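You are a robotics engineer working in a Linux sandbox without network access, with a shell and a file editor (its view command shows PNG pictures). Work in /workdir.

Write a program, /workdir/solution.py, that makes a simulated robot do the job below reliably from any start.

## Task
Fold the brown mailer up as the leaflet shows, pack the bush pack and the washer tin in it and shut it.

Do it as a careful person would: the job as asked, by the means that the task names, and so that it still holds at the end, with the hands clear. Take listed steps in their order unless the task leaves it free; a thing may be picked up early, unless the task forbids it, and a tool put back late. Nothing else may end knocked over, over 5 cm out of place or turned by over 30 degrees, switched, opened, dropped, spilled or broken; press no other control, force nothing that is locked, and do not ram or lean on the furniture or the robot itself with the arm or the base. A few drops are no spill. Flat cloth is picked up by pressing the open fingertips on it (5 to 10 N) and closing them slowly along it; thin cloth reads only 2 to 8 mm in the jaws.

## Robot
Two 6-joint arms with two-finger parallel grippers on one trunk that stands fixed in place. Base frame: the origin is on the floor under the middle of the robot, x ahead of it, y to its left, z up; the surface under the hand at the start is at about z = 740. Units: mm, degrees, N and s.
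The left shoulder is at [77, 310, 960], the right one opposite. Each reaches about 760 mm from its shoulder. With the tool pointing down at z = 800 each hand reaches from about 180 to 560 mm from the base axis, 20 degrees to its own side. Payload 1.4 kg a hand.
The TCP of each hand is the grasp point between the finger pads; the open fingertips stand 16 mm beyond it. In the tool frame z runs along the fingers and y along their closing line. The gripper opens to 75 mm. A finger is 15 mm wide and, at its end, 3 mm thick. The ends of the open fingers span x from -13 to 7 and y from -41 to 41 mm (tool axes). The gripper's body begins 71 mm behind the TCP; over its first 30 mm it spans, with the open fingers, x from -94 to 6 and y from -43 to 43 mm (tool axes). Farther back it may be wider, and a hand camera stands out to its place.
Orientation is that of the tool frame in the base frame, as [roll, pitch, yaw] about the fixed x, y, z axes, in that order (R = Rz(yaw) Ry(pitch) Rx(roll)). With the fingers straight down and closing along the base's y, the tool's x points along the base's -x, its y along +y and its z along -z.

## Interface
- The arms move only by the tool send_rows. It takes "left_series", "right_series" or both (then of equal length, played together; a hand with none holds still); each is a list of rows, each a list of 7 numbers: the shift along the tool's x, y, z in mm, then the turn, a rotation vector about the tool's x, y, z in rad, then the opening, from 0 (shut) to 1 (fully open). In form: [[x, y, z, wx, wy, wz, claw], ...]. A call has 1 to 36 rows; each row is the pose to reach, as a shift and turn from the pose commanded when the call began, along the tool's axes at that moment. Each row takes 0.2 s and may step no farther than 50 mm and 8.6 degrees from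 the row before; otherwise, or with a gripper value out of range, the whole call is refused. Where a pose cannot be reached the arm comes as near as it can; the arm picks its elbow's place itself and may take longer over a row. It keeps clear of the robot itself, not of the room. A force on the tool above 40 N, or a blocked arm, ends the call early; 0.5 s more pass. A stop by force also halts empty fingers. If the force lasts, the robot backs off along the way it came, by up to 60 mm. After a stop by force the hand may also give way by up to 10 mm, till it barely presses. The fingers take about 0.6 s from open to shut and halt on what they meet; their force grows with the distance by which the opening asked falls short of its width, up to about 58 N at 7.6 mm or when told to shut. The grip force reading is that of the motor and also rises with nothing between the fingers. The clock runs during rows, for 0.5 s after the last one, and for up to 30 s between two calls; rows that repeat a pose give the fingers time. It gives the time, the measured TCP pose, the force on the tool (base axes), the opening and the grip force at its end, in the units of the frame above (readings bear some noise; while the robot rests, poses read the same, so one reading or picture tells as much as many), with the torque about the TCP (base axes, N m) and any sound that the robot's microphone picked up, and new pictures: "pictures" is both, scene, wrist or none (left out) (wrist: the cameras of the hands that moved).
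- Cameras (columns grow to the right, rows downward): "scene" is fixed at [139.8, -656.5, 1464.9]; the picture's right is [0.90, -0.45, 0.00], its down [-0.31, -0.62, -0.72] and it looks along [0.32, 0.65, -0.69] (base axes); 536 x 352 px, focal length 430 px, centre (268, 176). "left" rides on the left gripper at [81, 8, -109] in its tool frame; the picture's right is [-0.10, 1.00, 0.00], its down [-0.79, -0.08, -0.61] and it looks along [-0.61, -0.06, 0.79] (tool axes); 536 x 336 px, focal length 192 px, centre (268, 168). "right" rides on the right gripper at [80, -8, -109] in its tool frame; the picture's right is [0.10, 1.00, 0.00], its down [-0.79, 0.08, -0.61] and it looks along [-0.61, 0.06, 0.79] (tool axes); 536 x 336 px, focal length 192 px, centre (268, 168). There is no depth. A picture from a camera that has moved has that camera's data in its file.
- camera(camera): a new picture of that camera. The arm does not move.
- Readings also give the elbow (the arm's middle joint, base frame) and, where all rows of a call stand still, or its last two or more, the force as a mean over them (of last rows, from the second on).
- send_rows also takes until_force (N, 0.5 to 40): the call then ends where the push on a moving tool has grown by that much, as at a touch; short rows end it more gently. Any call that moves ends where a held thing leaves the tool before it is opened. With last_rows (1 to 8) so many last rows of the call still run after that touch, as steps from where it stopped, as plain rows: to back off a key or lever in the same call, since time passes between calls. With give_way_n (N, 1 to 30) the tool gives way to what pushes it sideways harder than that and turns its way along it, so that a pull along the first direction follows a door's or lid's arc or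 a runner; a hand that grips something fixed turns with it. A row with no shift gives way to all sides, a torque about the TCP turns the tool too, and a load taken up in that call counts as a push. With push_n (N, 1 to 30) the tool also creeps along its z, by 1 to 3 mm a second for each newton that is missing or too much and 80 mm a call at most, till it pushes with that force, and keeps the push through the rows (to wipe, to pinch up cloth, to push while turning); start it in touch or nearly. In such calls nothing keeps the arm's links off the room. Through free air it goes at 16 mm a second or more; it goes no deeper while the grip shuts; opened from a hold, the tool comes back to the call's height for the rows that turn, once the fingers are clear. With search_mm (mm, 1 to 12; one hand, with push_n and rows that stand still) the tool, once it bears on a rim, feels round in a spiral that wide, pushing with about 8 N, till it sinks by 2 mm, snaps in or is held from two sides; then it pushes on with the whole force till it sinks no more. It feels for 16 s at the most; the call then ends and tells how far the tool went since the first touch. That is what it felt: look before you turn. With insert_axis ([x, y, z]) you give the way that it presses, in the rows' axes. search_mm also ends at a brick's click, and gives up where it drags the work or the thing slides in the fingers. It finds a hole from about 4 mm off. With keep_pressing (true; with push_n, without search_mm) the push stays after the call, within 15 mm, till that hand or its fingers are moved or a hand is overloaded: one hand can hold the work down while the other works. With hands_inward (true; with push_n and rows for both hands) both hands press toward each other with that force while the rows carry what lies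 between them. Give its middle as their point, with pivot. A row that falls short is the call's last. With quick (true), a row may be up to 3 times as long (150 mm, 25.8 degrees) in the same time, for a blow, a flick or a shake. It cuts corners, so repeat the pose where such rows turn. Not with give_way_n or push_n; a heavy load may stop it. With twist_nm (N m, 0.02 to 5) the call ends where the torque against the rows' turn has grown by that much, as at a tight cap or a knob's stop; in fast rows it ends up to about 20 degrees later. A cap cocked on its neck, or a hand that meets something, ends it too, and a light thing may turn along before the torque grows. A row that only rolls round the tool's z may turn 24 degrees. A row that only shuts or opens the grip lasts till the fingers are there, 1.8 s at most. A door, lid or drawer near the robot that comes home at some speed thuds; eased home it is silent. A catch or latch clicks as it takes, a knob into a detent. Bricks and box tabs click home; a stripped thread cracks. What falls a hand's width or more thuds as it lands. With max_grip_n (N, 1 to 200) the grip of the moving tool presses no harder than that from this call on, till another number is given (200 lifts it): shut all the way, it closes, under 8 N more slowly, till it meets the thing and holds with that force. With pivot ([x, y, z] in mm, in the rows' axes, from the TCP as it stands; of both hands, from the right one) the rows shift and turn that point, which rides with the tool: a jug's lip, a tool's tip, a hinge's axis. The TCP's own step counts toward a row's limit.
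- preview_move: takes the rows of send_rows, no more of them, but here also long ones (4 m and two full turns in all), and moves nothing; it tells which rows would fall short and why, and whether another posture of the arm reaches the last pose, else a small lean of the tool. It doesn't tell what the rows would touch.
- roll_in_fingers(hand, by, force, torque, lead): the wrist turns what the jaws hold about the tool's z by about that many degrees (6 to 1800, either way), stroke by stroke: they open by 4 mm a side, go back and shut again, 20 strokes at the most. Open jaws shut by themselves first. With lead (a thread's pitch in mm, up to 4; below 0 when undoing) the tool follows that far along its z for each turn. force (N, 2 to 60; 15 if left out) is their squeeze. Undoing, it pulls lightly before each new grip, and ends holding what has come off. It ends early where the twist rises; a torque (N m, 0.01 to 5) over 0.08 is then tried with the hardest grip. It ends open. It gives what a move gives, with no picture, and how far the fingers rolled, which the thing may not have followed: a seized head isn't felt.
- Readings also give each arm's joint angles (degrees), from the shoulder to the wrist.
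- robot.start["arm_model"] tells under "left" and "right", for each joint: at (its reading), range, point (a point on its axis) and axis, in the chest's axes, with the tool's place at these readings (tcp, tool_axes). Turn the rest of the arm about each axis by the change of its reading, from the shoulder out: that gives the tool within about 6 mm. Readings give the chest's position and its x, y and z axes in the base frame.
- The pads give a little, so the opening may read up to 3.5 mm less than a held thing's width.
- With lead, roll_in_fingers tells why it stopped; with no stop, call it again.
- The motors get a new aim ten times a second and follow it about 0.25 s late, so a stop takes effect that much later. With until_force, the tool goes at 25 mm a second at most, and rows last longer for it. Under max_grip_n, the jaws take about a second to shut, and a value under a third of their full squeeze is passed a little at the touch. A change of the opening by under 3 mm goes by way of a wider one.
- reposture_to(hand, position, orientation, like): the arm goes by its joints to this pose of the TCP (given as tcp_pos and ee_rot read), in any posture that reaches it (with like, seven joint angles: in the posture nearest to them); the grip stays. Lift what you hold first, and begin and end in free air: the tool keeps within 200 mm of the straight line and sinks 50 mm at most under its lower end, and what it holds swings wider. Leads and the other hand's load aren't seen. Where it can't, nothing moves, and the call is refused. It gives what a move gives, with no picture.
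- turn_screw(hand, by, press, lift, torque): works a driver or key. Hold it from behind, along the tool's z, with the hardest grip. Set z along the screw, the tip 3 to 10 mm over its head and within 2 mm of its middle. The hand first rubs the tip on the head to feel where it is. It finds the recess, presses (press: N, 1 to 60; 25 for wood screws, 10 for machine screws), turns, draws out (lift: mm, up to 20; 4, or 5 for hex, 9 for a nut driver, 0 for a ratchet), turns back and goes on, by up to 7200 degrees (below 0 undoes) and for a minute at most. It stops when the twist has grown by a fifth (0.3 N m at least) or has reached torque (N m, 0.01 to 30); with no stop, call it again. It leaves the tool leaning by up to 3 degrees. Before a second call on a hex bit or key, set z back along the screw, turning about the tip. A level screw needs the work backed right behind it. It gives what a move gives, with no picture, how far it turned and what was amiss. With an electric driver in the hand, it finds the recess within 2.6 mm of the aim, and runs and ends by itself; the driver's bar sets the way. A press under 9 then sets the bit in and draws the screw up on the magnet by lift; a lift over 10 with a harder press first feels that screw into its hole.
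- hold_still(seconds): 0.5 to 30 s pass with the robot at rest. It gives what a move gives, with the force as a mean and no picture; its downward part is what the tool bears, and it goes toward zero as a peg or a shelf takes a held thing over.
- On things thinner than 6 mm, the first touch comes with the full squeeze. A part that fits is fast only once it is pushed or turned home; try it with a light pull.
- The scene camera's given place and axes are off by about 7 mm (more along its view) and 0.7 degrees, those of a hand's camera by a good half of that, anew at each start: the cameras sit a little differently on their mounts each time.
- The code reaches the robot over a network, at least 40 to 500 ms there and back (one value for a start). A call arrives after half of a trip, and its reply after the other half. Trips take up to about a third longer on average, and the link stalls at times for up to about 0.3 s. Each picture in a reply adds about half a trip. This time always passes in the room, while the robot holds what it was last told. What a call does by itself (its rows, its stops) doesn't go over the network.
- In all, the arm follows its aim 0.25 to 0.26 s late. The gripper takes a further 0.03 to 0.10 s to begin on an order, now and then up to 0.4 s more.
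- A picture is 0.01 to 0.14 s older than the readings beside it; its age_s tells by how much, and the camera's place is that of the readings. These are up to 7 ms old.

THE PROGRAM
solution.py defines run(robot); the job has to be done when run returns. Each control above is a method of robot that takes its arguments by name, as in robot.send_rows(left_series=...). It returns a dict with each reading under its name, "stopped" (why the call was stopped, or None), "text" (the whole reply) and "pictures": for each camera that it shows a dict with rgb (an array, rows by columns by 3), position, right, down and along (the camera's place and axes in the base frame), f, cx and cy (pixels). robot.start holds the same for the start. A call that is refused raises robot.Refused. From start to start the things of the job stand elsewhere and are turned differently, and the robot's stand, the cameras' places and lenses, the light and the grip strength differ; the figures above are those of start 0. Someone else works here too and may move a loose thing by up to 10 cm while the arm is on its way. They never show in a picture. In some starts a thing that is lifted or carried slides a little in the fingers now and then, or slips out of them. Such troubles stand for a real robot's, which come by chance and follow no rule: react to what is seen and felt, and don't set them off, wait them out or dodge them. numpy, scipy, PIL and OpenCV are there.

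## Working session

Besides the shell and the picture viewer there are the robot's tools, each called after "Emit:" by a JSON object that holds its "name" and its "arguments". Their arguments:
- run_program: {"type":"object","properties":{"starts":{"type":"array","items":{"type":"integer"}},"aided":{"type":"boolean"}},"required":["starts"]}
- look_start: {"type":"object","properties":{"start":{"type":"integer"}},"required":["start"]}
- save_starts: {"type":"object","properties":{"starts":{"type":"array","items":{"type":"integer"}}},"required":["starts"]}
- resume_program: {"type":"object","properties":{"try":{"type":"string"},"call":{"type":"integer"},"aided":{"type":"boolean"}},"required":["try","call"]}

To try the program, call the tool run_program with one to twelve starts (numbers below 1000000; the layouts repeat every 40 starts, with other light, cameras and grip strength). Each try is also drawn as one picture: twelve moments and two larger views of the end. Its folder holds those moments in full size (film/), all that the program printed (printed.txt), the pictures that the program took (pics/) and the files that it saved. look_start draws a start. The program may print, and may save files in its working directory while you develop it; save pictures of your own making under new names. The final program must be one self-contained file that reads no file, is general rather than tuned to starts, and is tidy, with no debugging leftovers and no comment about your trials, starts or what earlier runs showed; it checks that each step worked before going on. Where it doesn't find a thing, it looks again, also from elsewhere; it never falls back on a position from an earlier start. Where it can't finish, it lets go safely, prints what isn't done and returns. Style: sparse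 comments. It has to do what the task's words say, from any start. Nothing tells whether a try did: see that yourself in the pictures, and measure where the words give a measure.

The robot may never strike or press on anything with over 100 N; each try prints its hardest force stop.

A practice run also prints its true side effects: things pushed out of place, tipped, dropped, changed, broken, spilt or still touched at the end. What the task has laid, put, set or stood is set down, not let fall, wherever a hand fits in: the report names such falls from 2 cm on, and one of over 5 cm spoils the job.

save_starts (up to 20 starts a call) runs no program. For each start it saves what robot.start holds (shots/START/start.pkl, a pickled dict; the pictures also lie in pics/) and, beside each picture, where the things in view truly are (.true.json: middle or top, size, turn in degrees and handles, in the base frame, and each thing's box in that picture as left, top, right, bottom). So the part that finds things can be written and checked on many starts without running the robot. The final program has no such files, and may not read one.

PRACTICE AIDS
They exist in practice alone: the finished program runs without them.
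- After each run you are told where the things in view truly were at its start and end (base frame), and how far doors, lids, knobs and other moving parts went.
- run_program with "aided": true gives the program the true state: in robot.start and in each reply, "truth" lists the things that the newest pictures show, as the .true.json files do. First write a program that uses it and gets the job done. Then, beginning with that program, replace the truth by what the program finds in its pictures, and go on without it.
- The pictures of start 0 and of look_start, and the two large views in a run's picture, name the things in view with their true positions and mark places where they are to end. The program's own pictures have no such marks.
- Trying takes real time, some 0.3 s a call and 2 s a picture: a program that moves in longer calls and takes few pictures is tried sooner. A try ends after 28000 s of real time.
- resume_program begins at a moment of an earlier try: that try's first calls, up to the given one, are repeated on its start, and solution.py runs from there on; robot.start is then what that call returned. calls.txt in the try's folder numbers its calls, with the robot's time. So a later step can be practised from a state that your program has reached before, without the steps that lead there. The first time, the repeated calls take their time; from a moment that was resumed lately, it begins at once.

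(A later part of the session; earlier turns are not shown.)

View /workdir/v/s0.png

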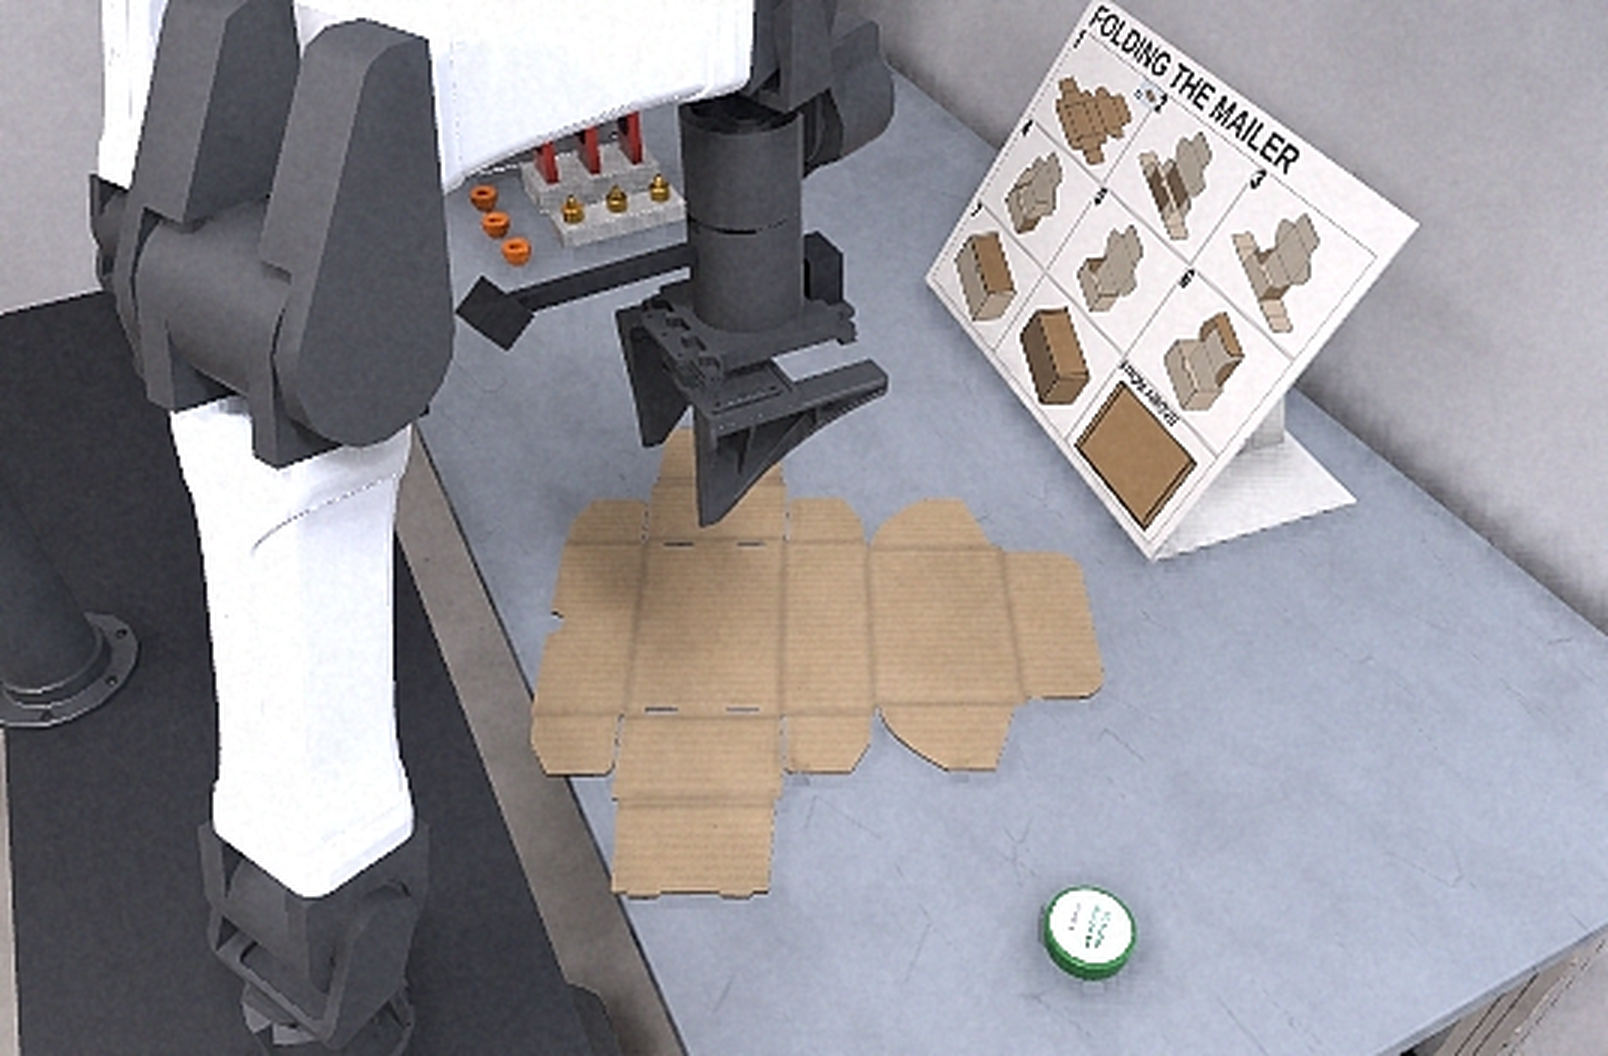

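View /workdir/v/scenes0.png

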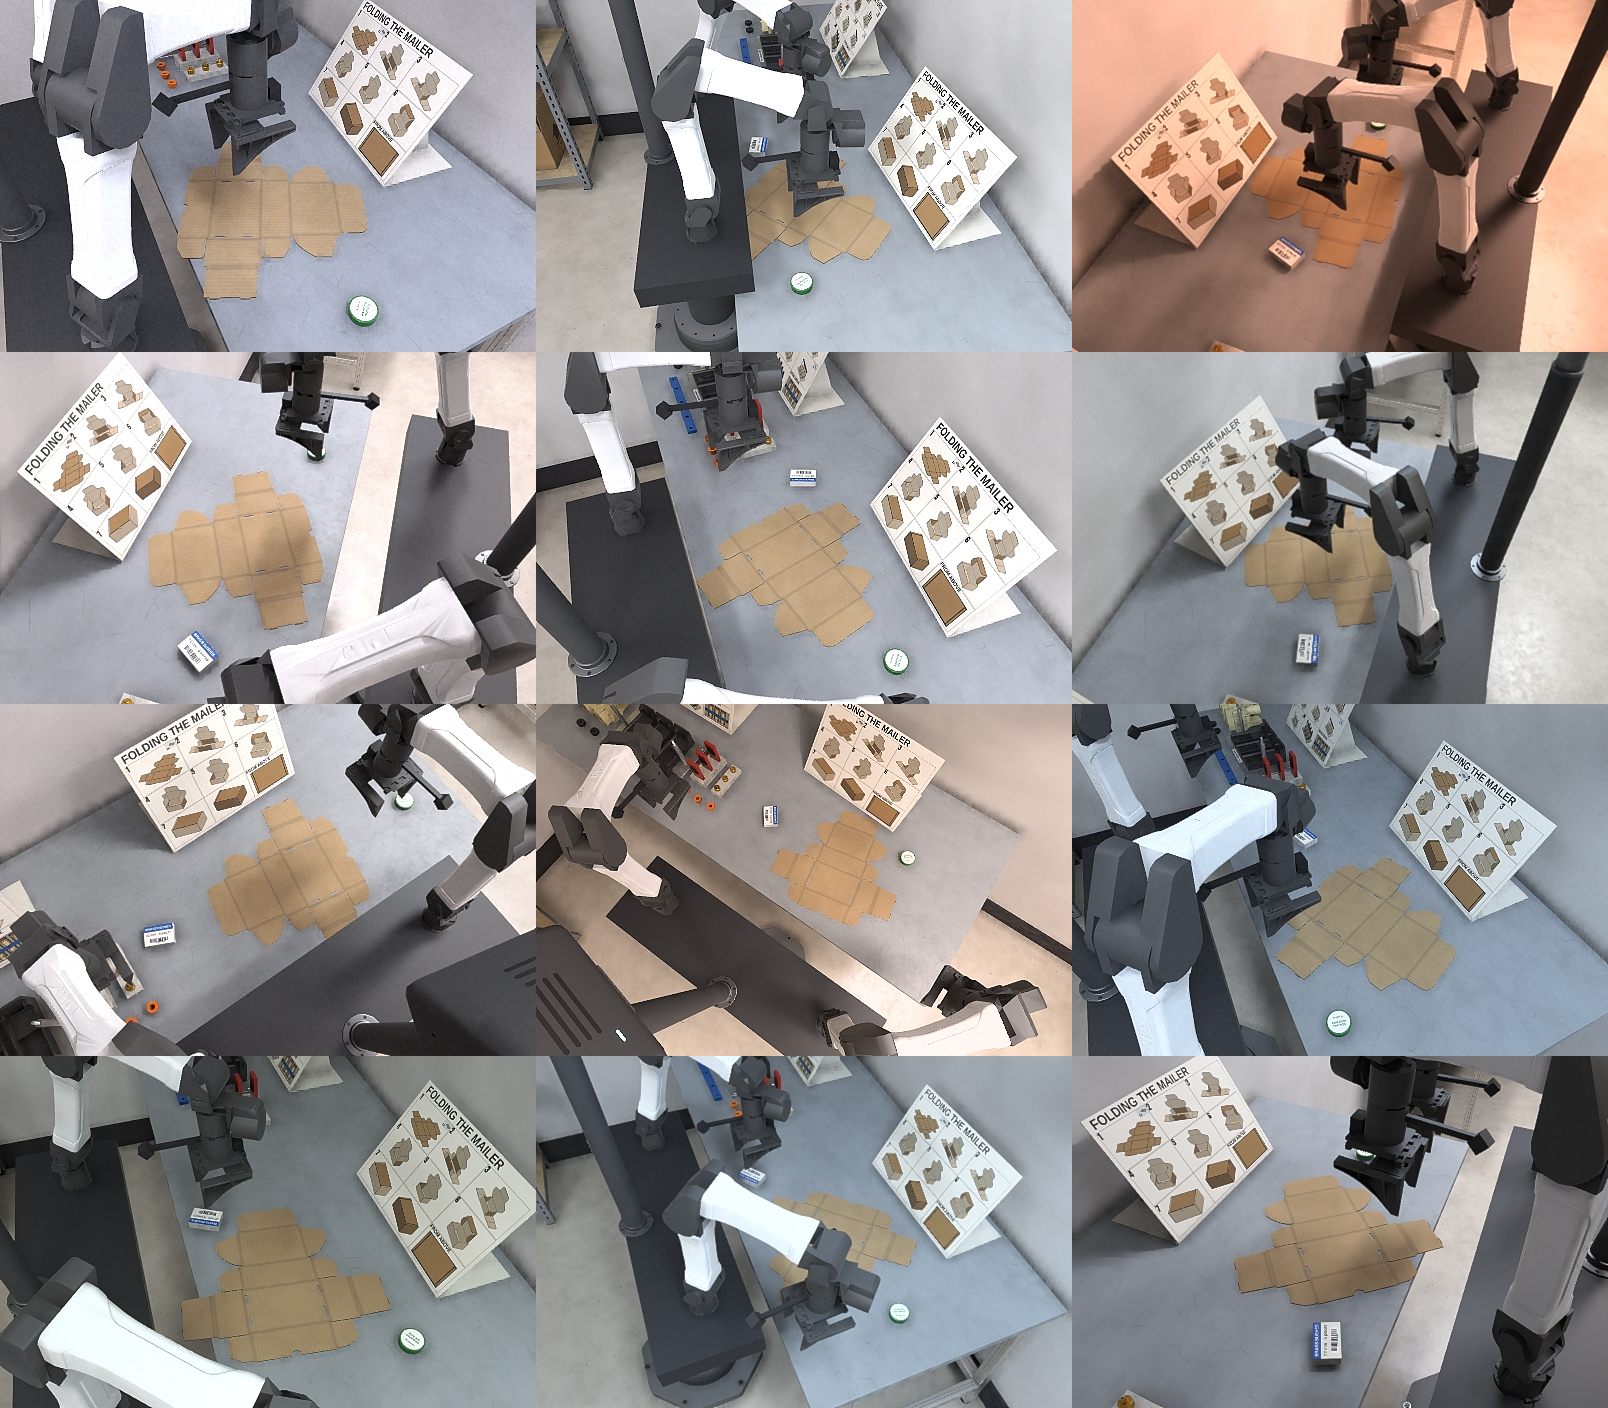

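View /workdir/v/scenes12.png

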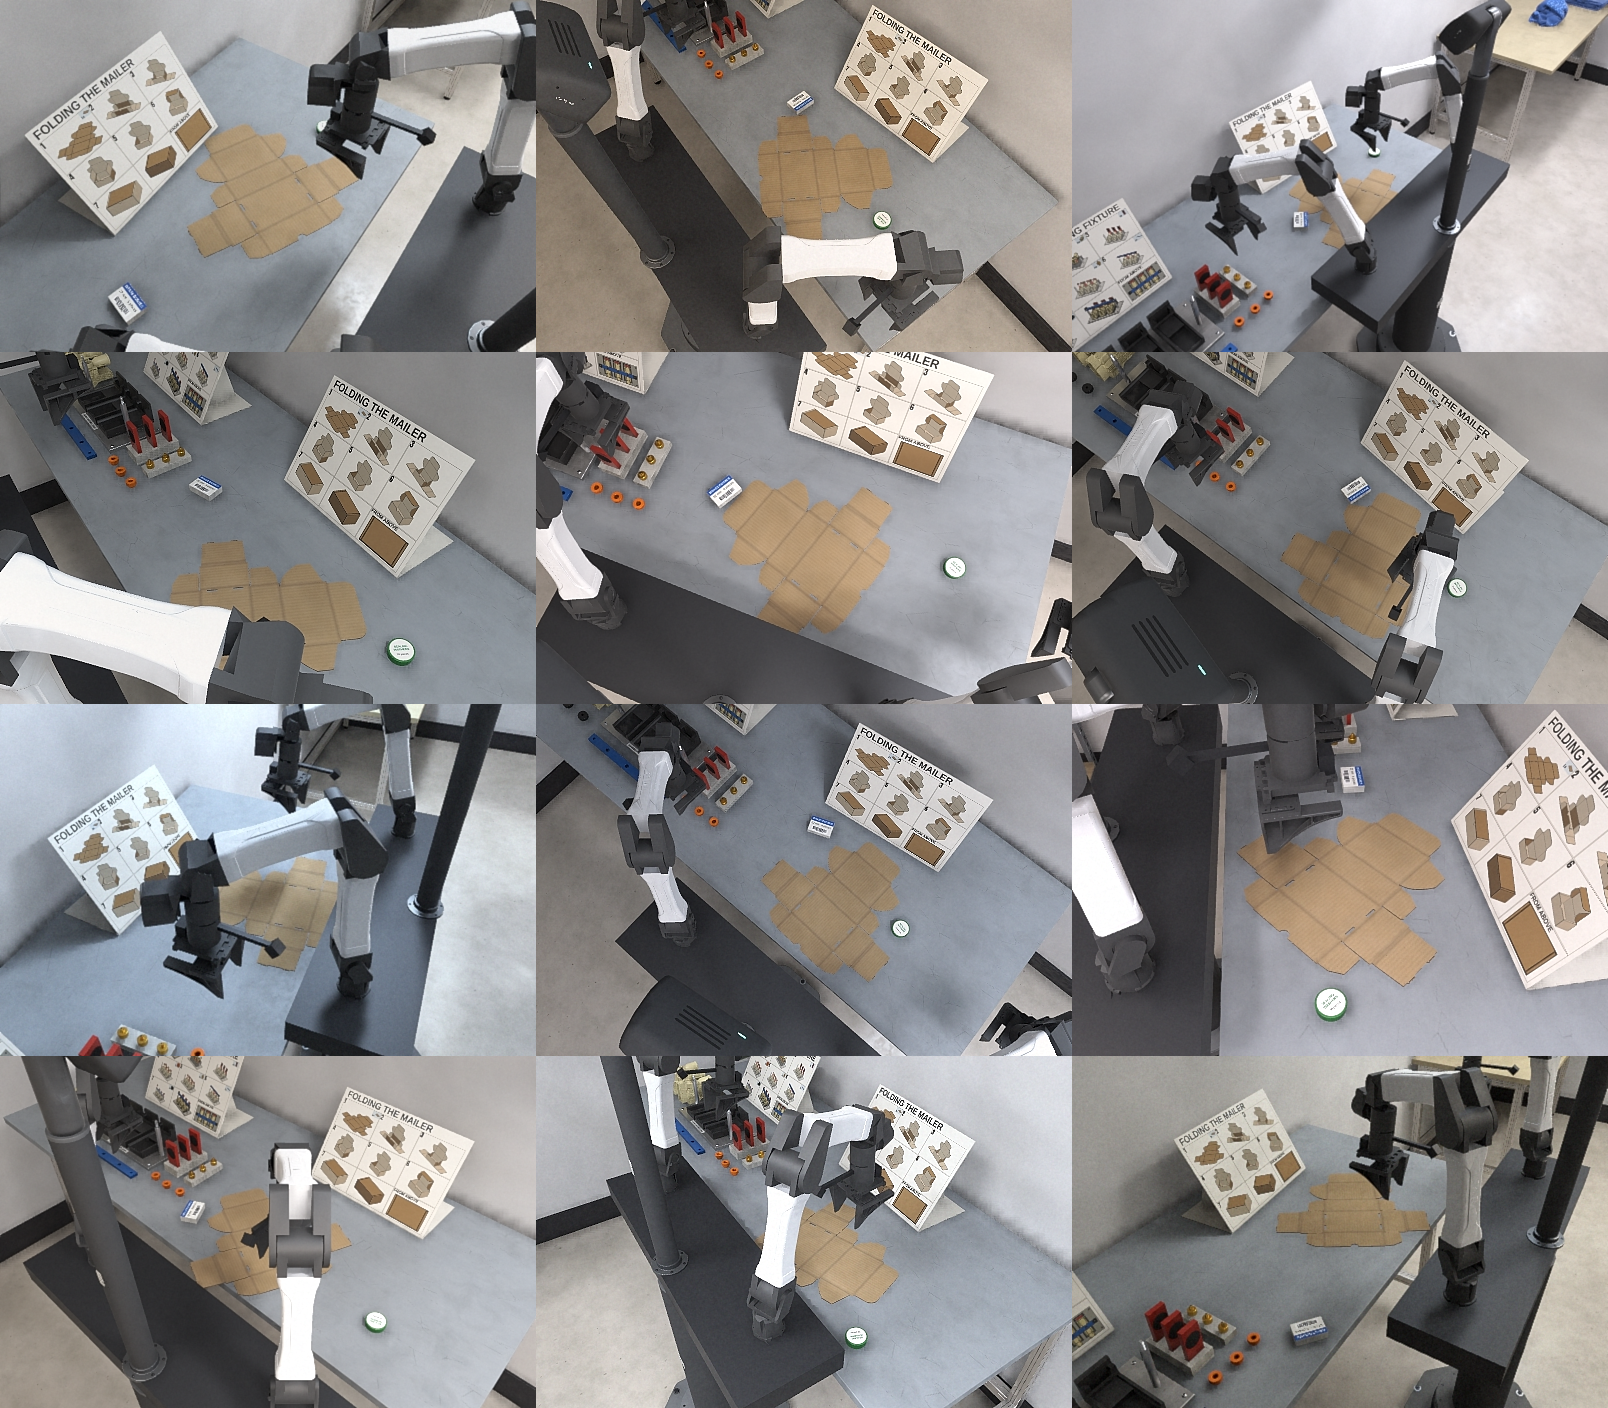

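View /workdir/v/scenes24.png

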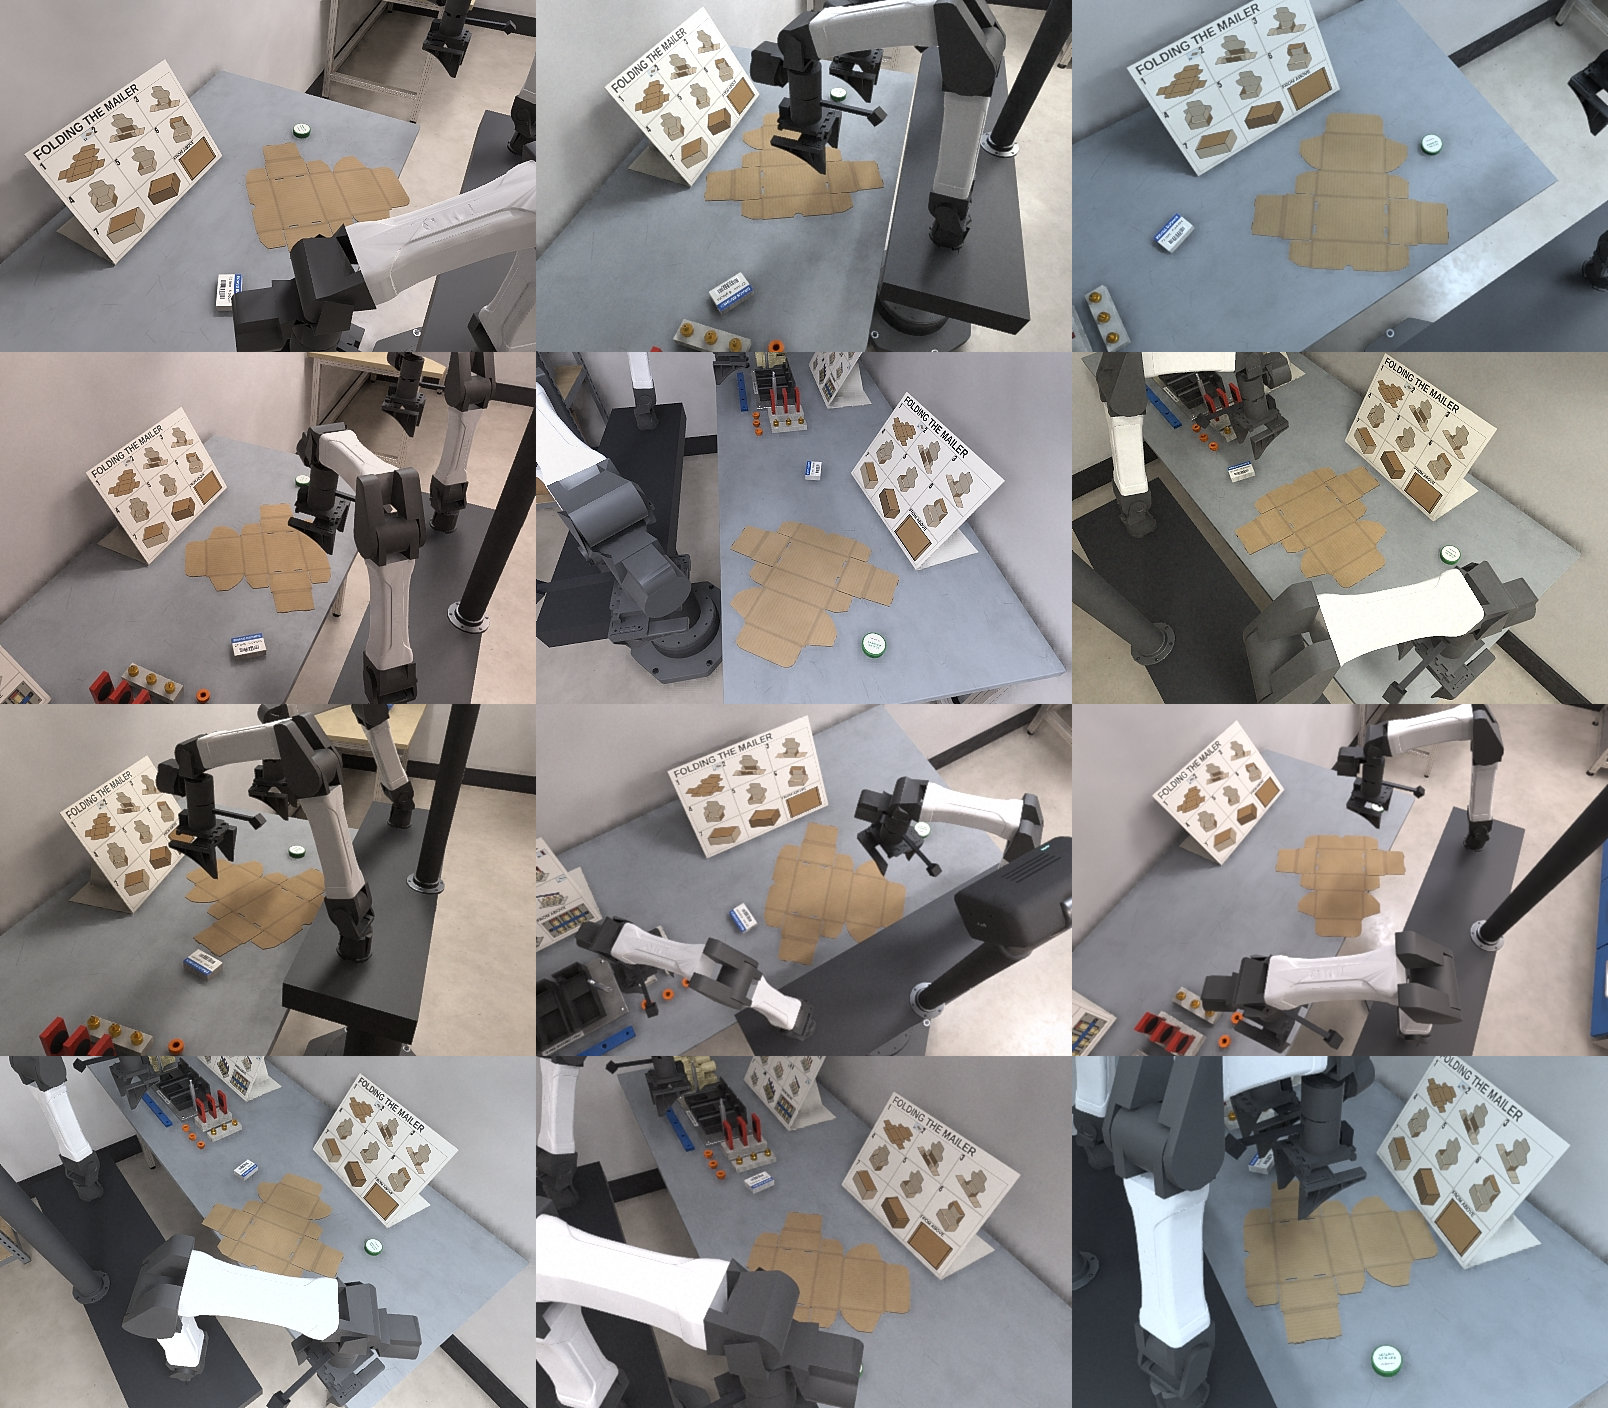

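```bash
cd /workdir; python3 -c "
import pickle, json
import numpy as np
names={}
for s in range(40):
    d=pickle.load(open(f'shots/{s}/start.pkl','rb'))
    p=d['pictures']['scene']
    print(s,p['position'],p['along'],p['f'],p['rgb'].shape,d['pictures']['left']['f'],d['pictures']['right']['f'],d['chest position'], d['arm_model']['left']['point'][0])
    for c in ('scene','left','right'):
        for x in json.load(open(f'shots/{s}/pics/000_{c}.true.json'))['things']:
            names.setdefault(x['name'],0); names[x['name']]+=1
print(names)
"; pip list 2>/dev/null
```

```text
0 [ 139.8 -656.5 1464.9] [ 0.322   0.646  -0.6921] 430.4 (352, 536, 3) 191.7 191.7 [-0.1, 0.1, 960.1] [60.0, 300.0, -40.9]
1 [  166.1 -1052.8  1675.7] [ 0.124   0.7376 -0.6637] 483.6 (352, 536, 3) 191.7 191.7 [-0.1, -0.2, 960.1] [60.0, 300.0, -40.9]
2 [ 124.3  851.3 1754.8] [ 0.2327 -0.6176 -0.7513] 483.6 (352, 536, 3) 191.7 191.7 [0.1, -0.1, 959.9] [60.0, 300.0, -40.9]
3 [ 264.5  580.  1657.3] [ 0.1533 -0.5578 -0.8157] 452.1 (352, 536, 3) 191.7 191.7 [-0.0, -0.0, 960.0] [60.0, 300.0, -40.9]
4 [ 202.9 -461.3 1640.9] [ 0.2313  0.5938 -0.7706] 432.8 (352, 536, 3) 191.7 191.7 [-0.1, -0.1, 960.0] [60.0, 300.0, -40.9]
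5 [  88.6  800.5 1833.1] [ 0.2025 -0.6215 -0.7568] 483.6 (352, 536, 3) 191.7 191.7 [-0.1, 0.1, 960.1] [60.0, 300.0, -40.9]
6 [  96.6  158.9 1793.1] [ 0.2751 -0.1851 -0.9434] 417.9 (352, 536, 3) 191.7 191.7 [0.0, 0.0, 960.1] [60.0, 300.0, -40.9]
7 [ 165.  -154.4 1819.5] [ 0.2045  0.1409 -0.9687] 316.0 (352, 536, 3) 191.7 191.7 [-0.0, 0.3, 960.0] [60.0, 300.0, -40.9]
8 [ 201.2 -528.  1544.5] [ 0.2894  0.6026 -0.7437] 387.2 (352, 536, 3) 191.7 191.7 [-0.1, -0.0, 960.1] [60.0, 300.0, -40.9]
9 [ 218.8 -629.1 1659.1] [ 0.1955  0.6059 -0.7711] 483.6 (352, 536, 3) 191.7 191.7 [0.0, 0.1, 959.9] [60.0, 300.0, -40.9]
10 [  61.1 -902.7 1843.8] [ 0.2378  0.5812 -0.7782] 483.6 (352, 536, 3) 191.7 191.7 [0.0, 0.0, 959.9] [60.0, 300.0, -40.9]
11 [ 173.7  680.  1426.1] [ 0.3018 -0.6694 -0.6789] 433.0 (352, 536, 3) 191.7 191.7 [0.0, -0.0, 959.8] [60.0, 300.0, -40.9]
12 [ 150.8  437.  1657. ] [ 0.3509 -0.4988 -0.7925] 439.0 (352, 536, 3) 191.7 191.7 [-0.1, -0.2, 959.8] [60.0, 300.0, -40.9]
13 [ -10.2 -580.8 2011.6] [ 0.2977  0.4137 -0.8604] 483.6 (352, 536, 3) 191.7 191.7 [0.0, 0.0, 959.9] [60.0, 300.0, -40.9]
14 [-449. 1080. 2004.] [ 0.4707 -0.5963 -0.6502] 483.6 (352, 536, 3) 191.7 191.7 [0.0, -0.1, 960.0] [60.0, 300.0, -40.9]
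15 [ 159.1 -671.3 1594.5] [ 0.3931  0.5816 -0.7122] 479.3 (352, 536, 3) 191.7 191.7 [-0.0, 0.1, 960.1] [60.0, 300.0, -40.9]
16 [ 103.3 -113.6 1838. ] [ 0.275   0.1088 -0.9553] 449.9 (352, 536, 3) 191.7 191.7 [-0.2, 0.2, 960.0] [60.0, 300.0, -40.9]
17 [  89.2 -189.9 2071.3] [ 0.2652  0.1918 -0.9449] 483.6 (352, 536, 3) 191.7 191.7 [0.1, -0.1, 960.0] [60.0, 300.0, -40.9]
18 [  -2.   956.9 1672.1] [ 0.2854 -0.7052 -0.649 ] 483.6 (352, 536, 3) 191.7 191.7 [-0.0, 0.2, 959.8] [60.0, 300.0, -40.9]
19 [  93.7  -70.4 2206.2] [ 0.201   0.168  -0.9651] 483.6 (352, 536, 3) 191.7 191.7 [-0.1, -0.1, 960.0] [60.0, 300.0, -40.9]
20 [ 305.  -688.8 1482.1] [ 0.0861  0.6412 -0.7625] 483.6 (352, 536, 3) 191.7 191.7 [-0.1, -0.1, 960.1] [60.0, 300.0, -40.9]
21 [-261.  -520.8 1756.2] [ 0.5206  0.4775 -0.7078] 483.6 (352, 536, 3) 191.7 191.7 [-0.0, -0.0, 959.9] [60.0, 300.0, -40.9]
22 [-209.4 -867.6 1689.9] [ 0.4125  0.6275 -0.6603] 483.6 (352, 536, 3) 191.7 191.7 [0.1, -0.1, 959.9] [60.0, 300.0, -40.9]
23 [-118.9 1058.8 1584.6] [ 0.4237 -0.6761 -0.6028] 483.6 (352, 536, 3) 191.7 191.7 [-0.0, -0.1, 959.8] [60.0, 300.0, -40.9]
24 [ 246.8  697.8 1552.5] [ 0.33   -0.6339 -0.6994] 432.7 (352, 536, 3) 191.7 191.7 [0.0, -0.1, 959.8] [60.0, 300.0, -40.9]
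25 [ 201.6  783.  1481.3] [ 0.1987 -0.6475 -0.7357] 395.5 (352, 536, 3) 191.7 191.7 [0.0, 0.1, 959.9] [60.0, 300.0, -40.9]
26 [ 163.7  255.5 1799. ] [ 0.3441 -0.2198 -0.9129] 483.6 (352, 536, 3) 191.7 191.7 [-0.1, -0.0, 960.3] [60.0, 300.0, -40.9]
27 [  62.1  793.8 1684.7] [ 0.3246 -0.6867 -0.6504] 483.6 (352, 536, 3) 191.7 191.7 [0.0, 0.0, 960.0] [60.0, 300.0, -40.9]
28 [ 389.  -850.4 1517.7] [ 0.1174  0.6725 -0.7308] 362.1 (352, 536, 3) 191.7 191.7 [-0.3, -0.1, 960.0] [60.0, 300.0, -40.9]
29 [  83.3 -461.  1655.1] [ 0.366   0.4409 -0.8195] 387.9 (352, 536, 3) 191.7 191.7 [-0.1, -0.0, 960.0] [60.0, 300.0, -40.9]
30 [ -33.8 1039.7 1508.2] [ 0.3028 -0.7761 -0.5531] 483.6 (352, 536, 3) 191.7 191.7 [-0.1, -0.0, 959.9] [60.0, 300.0, -40.9]
31 [ -52.2  361.5 2085.4] [ 0.3378 -0.1934 -0.9211] 483.6 (352, 536, 3) 191.7 191.7 [0.1, -0.1, 960.1] [60.0, 300.0, -40.9]
32 [ 151.1  468.4 1669. ] [ 0.2281 -0.4783 -0.848 ] 324.4 (352, 536, 3) 191.7 191.7 [-0.2, -0.2, 960.1] [60.0, 300.0, -40.9]
33 [  81.7 -543.6 1636.9] [ 0.3299  0.4515 -0.829 ] 343.0 (352, 536, 3) 191.7 191.7 [-0.1, 0.2, 959.9] [60.0, 300.0, -40.9]
34 [ 211.7 -700.7 1585.2] [ 0.3152  0.6301 -0.7097] 435.6 (352, 536, 3) 191.7 191.7 [0.1, 0.0, 960.0] [60.0, 300.0, -40.9]
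35 [ 105.  -643.4 1455.2] [ 0.3439  0.6174 -0.7075] 459.6 (352, 536, 3) 191.7 191.7 [-0.1, -0.1, 959.9] [60.0, 300.0, -40.9]
36 [ 142.9  614.8 1474.8] [ 0.3076 -0.6396 -0.7045] 458.8 (352, 536, 3) 191.7 191.7 [0.0, -0.2, 960.1] [60.0, 300.0, -40.9]
37 [ 320.4  723.8 1378.7] [ 0.1919 -0.7532 -0.6292] 378.9 (352, 536, 3) 191.7 191.7 [-0.1, 0.2, 960.0] [60.0, 300.0, -40.9]
38 [  159.4 -1021.1  1567.8] [ 0.2501  0.7673 -0.5905] 483.6 (352, 536, 3) 191.7 191.7 [-0.2, 0.0, 959.9] [60.0, 300.0, -40.9]
39 [-511.6 -841.4 1967.6] [ 0.5502  0.5319 -0.6438] 483.6 (352, 536, 3) 191.7 191.7 [0.1, -0.1, 960.1] [60.0, 300.0, -40.9]
{'brown mailer': 120, 'bush pack': 120, 'brown mailer inside': 120, 'washer tin': 120, 'sealing sleeve': 210, 'blanking slide': 141, 'test nipple': 144, 'nipple holder': 42, 'brown mailer right outer wall': 66, 'brown mailer right wall top': 69, 'brown mailer right back ear': 54, 'brown mailer right inner wall': 66, 'brown mailer left front ear': 60, 'brown mailer right lid wing': 33, 'brown mailer front wall': 72, 'brown mailer left outer wall': 57, 'brown mailer left wall top': 54, 'brown mailer left inner wall': 45, 'brown mailer lid': 36, 'brown mailer back wall': 63, 'brown mailer right front ear': 72, 'brown mailer left back ear': 42, 'brown mailer left lid wing': 30, 'slide holder': 33, 'brown mailer tuck flap': 27, 'clamp bar': 12}
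```

```bash
cd /workdir; which gcc g++ cc clang; python3 -c "
import numpy, scipy, cv2, PIL; print(numpy.__version__, scipy.__version__, cv2.__version__, PIL.__version__)
import pkgutil,sys; print([m.name for m in pkgutil.iter_modules() if 'site-packages' in str(m.module_finder)])
"; python3 -c "
import pickle, json
import numpy as np
np.set_printoptions(precision=2,suppress=True)
G={}
for s in range(40):
    t=json.load(open(f'shots/{s}/pics/000_scene.true.json'))['things']
    m=t[0]; 
    # accurate yaw
    a=np.radians(m['yaw']); R=np.array([[np.cos(a),-np.sin(a),0],[np.sin(a),np.cos(a),0],[0,0,1]]); c=np.array(m['centre'])
    for x in t:
        if 'mailer' in x['name']:
            g=G.setdefault(x['name'],{})
            for k in('centre','pivot','top'):
                if k in x: g.setdefault(k,[]).append(R.T@(np.array(x[k])-c))
            if 'handles' in x: g.setdefault('h',[]).append(R.T@(np.array(x['handles'][0])-c))
            if 'axis' in x: g.setdefault('axis',[]).append(R.T@np.array(x['axis'])); g.setdefault('now',[]).append([x['now']]+x['shut_open'])
for n,g in G.items():
    print(n,{k:np.mean(v,0) for k,v in g.items()}, np.std(g.get('now',[[0]]),0))
for s in range(40):
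    t=json.load(open(f'shots/{s}/pics/000_scene.true.json'))['things']
    print(s,[(x['name'][:8],x['centre'][:2],x['yaw']) for x in t if x['name'] in('nipple holder','test nipple','sealing sleeve')][:4])
"
```

```text
2.3.5 1.16.1 4.12.0 12.3.0
['OpenGL', 'PIL', 'absl', 'etils', 'fsspec', 'glfw', 'importlib_resources', 'mujoco', 'numpy', 'scipy', 'typing_extensions', 'zipp']
brown mailer {'centre': array([0., 0., 0.])} [0.]
brown mailer inside {'top': array([-0.09,  3.94,  2.  ])} [0.]
brown mailer right outer wall {'centre': array([121.03,   0.06,   0.  ]), 'pivot': array([88.12,  0.11,  0.  ]), 'axis': array([ 0., -1.,  0.]), 'now': array([ 0., 90.,  0.])} [0. 0. 0.]
brown mailer right wall top {'centre': array([156.76,   0.3 ,   0.  ]), 'pivot': array([153.26,   0.27,   0.  ]), 'axis': array([ 0., -1.,  0.]), 'now': array([ 0., 90.,  0.])} [0. 0. 0.]
brown mailer right back ear {'centre': array([108.73,  85.27,   0.  ]), 'pivot': array([84.69, 87.27,  0.  ]), 'h': array([126.75,  81.29,   0.  ]), 'axis': array([ 0., -1.,  0.]), 'now': array([ 0., 90.,  0.])} [0. 0. 0.]
brown mailer right inner wall {'centre': array([192.03,   0.24,   0.  ]), 'pivot': array([160.07,   0.24,   0.  ]), 'h': array([216.3 ,   0.26,   0.  ]), 'axis': array([ 0., -1.,  0.]), 'now': array([ 0., 90.,  0.])} [0. 0. 0.]
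brown mailer left front ear {'centre': array([-108.79,  -85.21,    0.  ]), 'pivot': array([-85.  , -87.34,   0.  ]), 'h': array([-126.91,  -81.44,    0.  ]), 'axis': array([-0.,  1.,  0.]), 'now': array([ 0., 90.,  0.])} [0. 0. 0.]
brown mailer right lid wing {'centre': array([100.88, 171.71,   0.  ]), 'pivot': array([ 76.79, 169.94,   0.  ]), 'h': array([124.7 , 181.97,   0.  ]), 'axis': array([ 0., -1.,  0.]), 'now': array([ 0., 90.,  0.])} [0. 0. 0.]
brown mailer front wall {'centre': array([ -0.04, -86.21,   0.  ]), 'pivot': array([  0.1 , -54.08,   0.  ]), 'axis': array([-1., -0.,  0.]), 'now': array([ 0., 90.,  0.])} [0. 0. 0.]
brown mailer left outer wall {'centre': array([-121.03,   -0.02,    0.  ]), 'pivot': array([-88.45,  -0.01,   0.  ]), 'axis': array([-0.,  1.,  0.]), 'now': array([ 0., 90.,  0.])} [0. 0. 0.]
brown mailer left wall top {'centre': array([-157.01,    0.02,    0.  ]), 'pivot': array([-153.33,    0.09,    0.  ]), 'axis': array([-0.,  1.,  0.]), 'now': array([ 0., 90.,  0.])} [0. 0. 0.]
brown mailer left inner wall {'centre': array([-192.19,    0.02,    0.  ]), 'pivot': array([-160.23,   -0.03,    0.  ]), 'h': array([-216.59,   -0.06,    0.  ]), 'axis': array([-0.,  1.,  0.]), 'now': array([ 0., 90.,  0.])} [0. 0. 0.]
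brown mailer lid {'centre': array([  0.16, 171.42,   0.  ]), 'pivot': array([ -0.04, 118.84,   0.  ]), 'axis': array([ 1., -0.,  0.]), 'now': array([ 0., 90.,  0.])} [0. 0. 0.]
brown mailer back wall {'centre': array([-0.06, 86.66,  0.  ]), 'pivot': array([-0.11, 54.14,  0.  ]), 'axis': array([1., 0., 0.]), 'now': array([ 0., 90.,  0.])} [0. 0. 0.]
brown mailer right front ear {'centre': array([108.84, -85.01,   0.  ]), 'pivot': array([ 84.85, -87.2 ,   0.  ]), 'h': array([126.85, -81.17,   0.  ]), 'axis': array([ 0., -1.,  0.]), 'now': array([ 0., 90.,  0.])} [0. 0. 0.]
brown mailer left back ear {'centre': array([-108.74,   85.07,    0.  ]), 'pivot': array([-84.93,  87.26,   0.  ]), 'h': array([-126.83,   81.3 ,    0.  ]), 'axis': array([-0.,  1.,  0.]), 'now': array([ 0., 90.,  0.])} [0. 0. 0.]
brown mailer left lid wing {'centre': array([-100.72,  171.6 ,    0.  ]), 'pivot': array([-76.57, 169.96,   0.  ]), 'h': array([-124.7 ,  181.98,    0.  ]), 'axis': array([0., 1., 0.]), 'now': array([ 0., 90.,  0.])} [0. 0. 0.]
brown mailer tuck flap {'centre': array([  0.65, 252.63,   0.  ]), 'pivot': array([  0.73, 223.51,   0.  ]), 'h': array([  0.57, 273.77,   0.  ]), 'axis': array([ 1., -0.,  0.]), 'now': array([ 0., 90.,  0.])} [0. 0. 0.]
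0 [('sealing ', [373.0, 510.0], -90.0), ('sealing ', [369.0, 570.0], -90.0), ('test nip', [442.0, 530.0], -90.0), ('sealing ', [373.0, 630.0], -90.0)]
1 []
2 []
3 [('sealing ', [419.0, 470.0], -90.0), ('sealing ', [423.0, 410.0], -90.0), ('sealing ', [423.0, 530.0], -90.0), ('test nip', [492.0, 430.0], -90.0)]
4 [('sealing ', [323.0, 560.0], -90.0)]
5 []
6 [('test nip', [342.0, 380.0], -90.0), ('test nip', [390.0, 380.0], -90.0), ('sealing ', [273.0, 360.0], -90.0), ('sealing ', [269.0, 420.0], -90.0)]
7 [('sealing ', [423.0, 460.0], -90.0), ('sealing ', [419.0, 520.0], -90.0), ('sealing ', [423.0, 580.0], -90.0), ('test nip', [492.0, 480.0], -90.0)]
8 [('sealing ', [423.0, 560.0], -90.0), ('sealing ', [419.0, 620.0], -90.0), ('test nip', [492.0, 580.0], -90.0), ('sealing ', [423.0, 680.0], -90.0)]
9 []
10 [('sealing ', [373.0, 410.0], -90.0)]
11 []
12 [('sealing ', [423.0, 410.0], -90.0), ('sealing ', [419.0, 470.0], -90.0), ('sealing ', [423.0, 530.0], -90.0), ('test nip', [492.0, 430.0], -90.0)]
13 [('sealing ', [419.0, 570.0], -90.0), ('sealing ', [423.0, 510.0], -90.0), ('sealing ', [423.0, 630.0], -90.0), ('test nip', [492.0, 530.0], -90.0)]
14 [('test nip', [342.0, 530.0], -90.0), ('test nip', [390.0, 530.0], -90.0), ('nipple h', [390.0, 530.0], -90.0), ('sealing ', [273.0, 510.0], -90.0)]
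15 [('sealing ', [419.0, 420.0], -90.0), ('sealing ', [423.0, 360.0], -90.0), ('sealing ', [423.0, 480.0], -90.0), ('test nip', [492.0, 380.0], -90.0)]
16 [('test nip', [392.0, 430.0], -90.0), ('test nip', [440.0, 430.0], -90.0), ('sealing ', [319.0, 470.0], -90.0), ('sealing ', [323.0, 410.0], -90.0)]
17 [('sealing ', [373.0, 410.0], -90.0), ('sealing ', [369.0, 470.0], -90.0), ('test nip', [442.0, 430.0], -90.0), ('sealing ', [373.0, 530.0], -90.0)]
18 [('sealing ', [323.0, 510.0], -90.0), ('test nip', [392.0, 530.0], -90.0), ('sealing ', [319.0, 570.0], -90.0), ('test nip', [440.0, 530.0], -90.0)]
19 [('sealing ', [369.0, 570.0], -90.0), ('sealing ', [373.0, 510.0], -90.0), ('sealing ', [373.0, 630.0], -90.0), ('test nip', [442.0, 530.0], -90.0)]
20 []
21 [('sealing ', [423.0, 580.0], -90.0), ('sealing ', [419.0, 520.0], -90.0), ('sealing ', [423.0, 460.0], -90.0), ('test nip', [492.0, 480.0], -90.0)]
22 [('sealing ', [323.0, 410.0], -90.0), ('sealing ', [319.0, 470.0], -90.0), ('test nip', [392.0, 430.0], -90.0), ('sealing ', [323.0, 530.0], -90.0)]
23 []
24 [('sealing ', [473.0, 560.0], -90.0), ('test nip', [542.0, 580.0], -90.0), ('sealing ', [473.0, 680.0], -90.0), ('test nip', [590.0, 580.0], -90.0)]
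25 []
26 [('sealing ', [423.0, 560.0], -90.0), ('test nip', [492.0, 580.0], -90.0), ('sealing ', [423.0, 680.0], -90.0), ('test nip', [540.0, 580.0], -90.0)]
27 [('sealing ', [423.0, 360.0], -90.0)]
28 [('sealing ', [423.0, 360.0], -90.0), ('sealing ', [419.0, 420.0], -90.0), ('sealing ', [423.0, 480.0], -90.0), ('test nip', [492.0, 380.0], -90.0)]
29 [('sealing ', [373.0, 560.0], -90.0)]
30 []
31 [('sealing ', [319.0, 570.0], -90.0), ('sealing ', [323.0, 510.0], -90.0), ('test nip', [392.0, 530.0], -90.0), ('sealing ', [323.0, 630.0], -90.0)]
32 [('sealing ', [473.0, 460.0], -90.0), ('sealing ', [469.0, 520.0], -90.0), ('sealing ', [473.0, 580.0], -90.0)]
33 [('sealing ', [469.0, 470.0], -90.0), ('sealing ', [473.0, 410.0], -90.0), ('sealing ', [473.0, 530.0], -90.0), ('test nip', [542.0, 430.0], -90.0)]
34 [('sealing ', [473.0, 480.0], -90.0), ('sealing ', [469.0, 420.0], -90.0), ('sealing ', [473.0, 360.0], -90.0), ('test nip', [542.0, 380.0], -90.0)]
35 []
36 []
37 []
38 [('sealing ', [373.0, 410.0], -90.0)]
39 [('sealing ', [373.0, 510.0], -90.0), ('sealing ', [369.0, 570.0], -90.0), ('sealing ', [373.0, 630.0], -90.0), ('test nip', [442.0, 530.0], -90.0)]which: no gcc in (/usr/local/sbin:/usr/local/bin:/usr/sbin:/usr/bin:/sbin:/bin)
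which: no g++ in (/usr/local/sbin:/usr/local/bin:/usr/sbin:/usr/bin:/sbin:/bin)
which: no cc in (/usr/local/sbin:/usr/local/bin:/usr/sbin:/usr/bin:/sbin:/bin)
which: no clang in (/usr/local/sbin:/usr/local/bin:/usr/sbin:/usr/bin:/sbin:/bin)
```

```bash
cd /workdir; mkdir -p src exp; python3 -c "
import pickle, numpy as np
from scipy.spatial.transform import Rotation as Ro
np.set_printoptions(precision=3,suppress=True)
for s in (0,7):
  d=pickle.load(open(f'shots/{s}/start.pkl','rb'))
  for h in('left','right'):
    m=d['arm_model'][h]
    P=np.array(m['point']);A=np.array(m['axis']);at=np.array(m['at']);tcp=np.array(m['tcp']);T=np.array(m['tool_axes']).T
    q=np.array([0,0,0,90,90,90,0.])
    for i in range(7):
        if i==2: continue
        R=Ro.from_rotvec(A[i]/np.linalg.norm(A[i])*np.radians(q[i]-at[i])).as_matrix()
        for j in range(i+1,7):
            P[j]=P[i]+R@(P[j]-P[i]);A[j]=R@A[j]
        tcp=P[i]+R@(tcp-P[i]);T=R@T
    print(h);print(np.hstack([P,A]));print(tcp);print(T)
"
cat > exp/base0.py <<'EOF'
import numpy as np, pickle, json, time
from scipy.spatial.transform import Rotation as Ro
np.set_printoptions(precision=1, suppress=True, linewidth=200)
def rpy(a): return Ro.from_euler('xyz', a, degrees=True).as_matrix()
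def rot(ax, deg):
    ax = np.array(ax, float)
    return Ro.from_rotvec(ax / np.linalg.norm(ax) * np.radians(deg)).as_matrix()
X, Y, Z = np.eye(3)
DOWN = np.diag([-1., 1, -1])
class Bot:
    def __init__(s, robot):
        s.r = robot; s.last = robot.start
        s.p = {h: np.array(s.last[h + '_tcp_pos'], float) for h in ('left', 'right')}
        s.R = {h: rpy(s.last[h + '_ee_rot']) for h in ('left', 'right')}
        s.g = {h: min(1, s.last[h + '_opening'] / 75) for h in ('left', 'right')}
    def go(s, tg, v=30, w=8, **kw):
        n = 1
        for h, (p, R, g) in tg.items():
            n = max(n, int(np.ceil(np.linalg.norm(np.array(p) - s.p[h]) / v)), int(np.ceil(np.degrees(Ro.from_matrix(s.R[h].T @ R).magnitude()) / w)))
        path = {h: [(s.p[h] + (np.array(p) - s.p[h]) * k / n, s.R[h] @ Ro.from_rotvec(Ro.from_matrix(s.R[h].T @ R).as_rotvec() * k / n).as_matrix(), g) for k in range(1, n + 1)] for h, (p, R, g) in tg.items()}
        for i in range(0, n, 36):
            a = {}
            for h in tg:
                a[h + '_series'] = [[*map(float, s.R[h].T @ (p - s.p[h])), *map(float, Ro.from_matrix(s.R[h].T @ R).as_rotvec()), float(g)] for p, R, g in path[h][i:i + 36]]
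                s.p[h], s.R[h], s.g[h] = path[h][i:i + 36][-1]
            s.last = s.r.send_rows(**a, **kw)
        for h in tg:
            print(h, 'cmd', s.p[h], 'err', np.array(s.last[h + '_tcp_pos']) - s.p[h], 'rerr', np.degrees(Ro.from_matrix(rpy(s.last[h + '_ee_rot']) @ s.R[h].T).as_rotvec()), 'F', s.last[h + '_wrist_force'], 'q', s.last[h + '_joint angles'], 'op', s.last[h + '_opening'], 't', s.last['time_s'], s.last['stopped'])
        return s.last
EOF
cat exp/base0.py > solution.py; cat >> solution.py <<'EOF'
def run(robot):
    b = Bot(robot)
    t=time.time()
    print([a for a in dir(robot) if not a.startswith('_')])
    print(robot.preview_move(right_series=[[0,0,0,0,0,0,1]]))
    print(robot.preview_move(right_series=[[-500,0,0,0,0,0,1]]))
    r = b.go({'right': ([560, -80, 950], rot(Y, -10) @ DOWN, 1)}, pictures='both')
    print(r['text']); print(r.keys())
    r = b.go({'right': ([620, -20, 900], rot(Y, -10) @ DOWN, 1)}, pictures='both')
    r = b.go({'right': ([620, -20, 1000], rot(Y, -40) @ DOWN, 1)}, pictures='wrist')
    r = b.go({'right': ([680, -20, 1000], rot(Y, -40) @ DOWN, 1)}, pictures='both')
    r = b.go({'right': ([500, -70, 1000], rot(Y, -10) @ DOWN, 1)}, pictures='wrist')
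    r = b.go({'right': ([420, -70, 900], DOWN, 1)}, pictures='wrist')
    r = b.go({'right': ([380, -140, 820], DOWN, 0)}, pictures='both')
    print(json.dumps(r['truth']))
    r = robot.hold_still(seconds=0.5)
    print(r.keys(), len(r.get('truth',[])))
    print(time.time()-t)
EOF
```

```text
left
[[ 60.    300.    -40.9     0.      0.     -1.   ]
 [ 80.014 299.943   0.     -0.      1.      0.   ]
 [ 80.014 299.943   0.      0.      0.      0.   ]
 [ 79.984 299.953 264.01   -0.      1.      0.   ]
 [325.027 300.04  323.947  -0.      1.      0.   ]
 [364.486 300.031 250.033   1.      0.     -0.   ]
 [325.038 299.974 214.645   0.     -0.      1.   ]]
[280.984 299.97   83.659]
[[-1. -0. -0.]
 [-0.  1.  0.]
 [-0.  0. -1.]]
right
[[  60.    -300.     -40.9      0.       0.       1.   ]
 [  80.019 -300.011    0.       0.       1.       0.   ]
 [  80.019 -300.011    0.       0.       0.       0.   ]
 [  79.976 -299.992  263.984    0.       1.      -0.   ]
 [ 325.018 -299.973  323.989    0.       1.       0.   ]
 [ 364.493 -299.946  250.033   -1.       0.       0.   ]
 [ 324.994 -299.996  214.687   -0.      -0.      -1.   ]]
[ 281.041 -299.993   83.702]
[[-1.  0. -0.]
 [ 0.  1. -0.]
 [ 0.  0. -1.]]
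left
[[ 60.    300.    -40.9     0.      0.     -1.   ]
 [ 80.008 299.989   0.      0.      1.      0.   ]
 [ 80.008 299.989   0.      0.      0.      0.   ]
 [ 80.004 300.031 263.993   0.      1.     -0.   ]
 [325.002 299.965 323.979   0.      1.      0.   ]
 [364.541 300.001 249.99    1.     -0.      0.   ]
 [325.036 299.989 214.678  -0.     -0.      1.   ]]
[281.076 299.951  83.695]
[[-1.  0.  0.]
 [ 0.  1.  0.]
 [-0.  0. -1.]]
right
[[  60.    -300.     -40.9      0.       0.       1.   ]
 [  79.962 -299.987   -0.       0.       1.       0.   ]
 [  79.962 -299.987   -0.       0.       0.       0.   ]
 [  79.998 -299.999  264.029    0.       1.       0.   ]
 [ 325.034 -299.93   323.978    0.       1.      -0.   ]
 [ 364.515 -300.045  249.95    -1.       0.       0.   ]
 [ 325.009 -299.987  214.676   -0.      -0.      -1.   ]]
[ 280.94  -299.972   83.696]
[[-1. -0. -0.]
 [-0.  1. -0.]
 [ 0. -0. -1.]]
```

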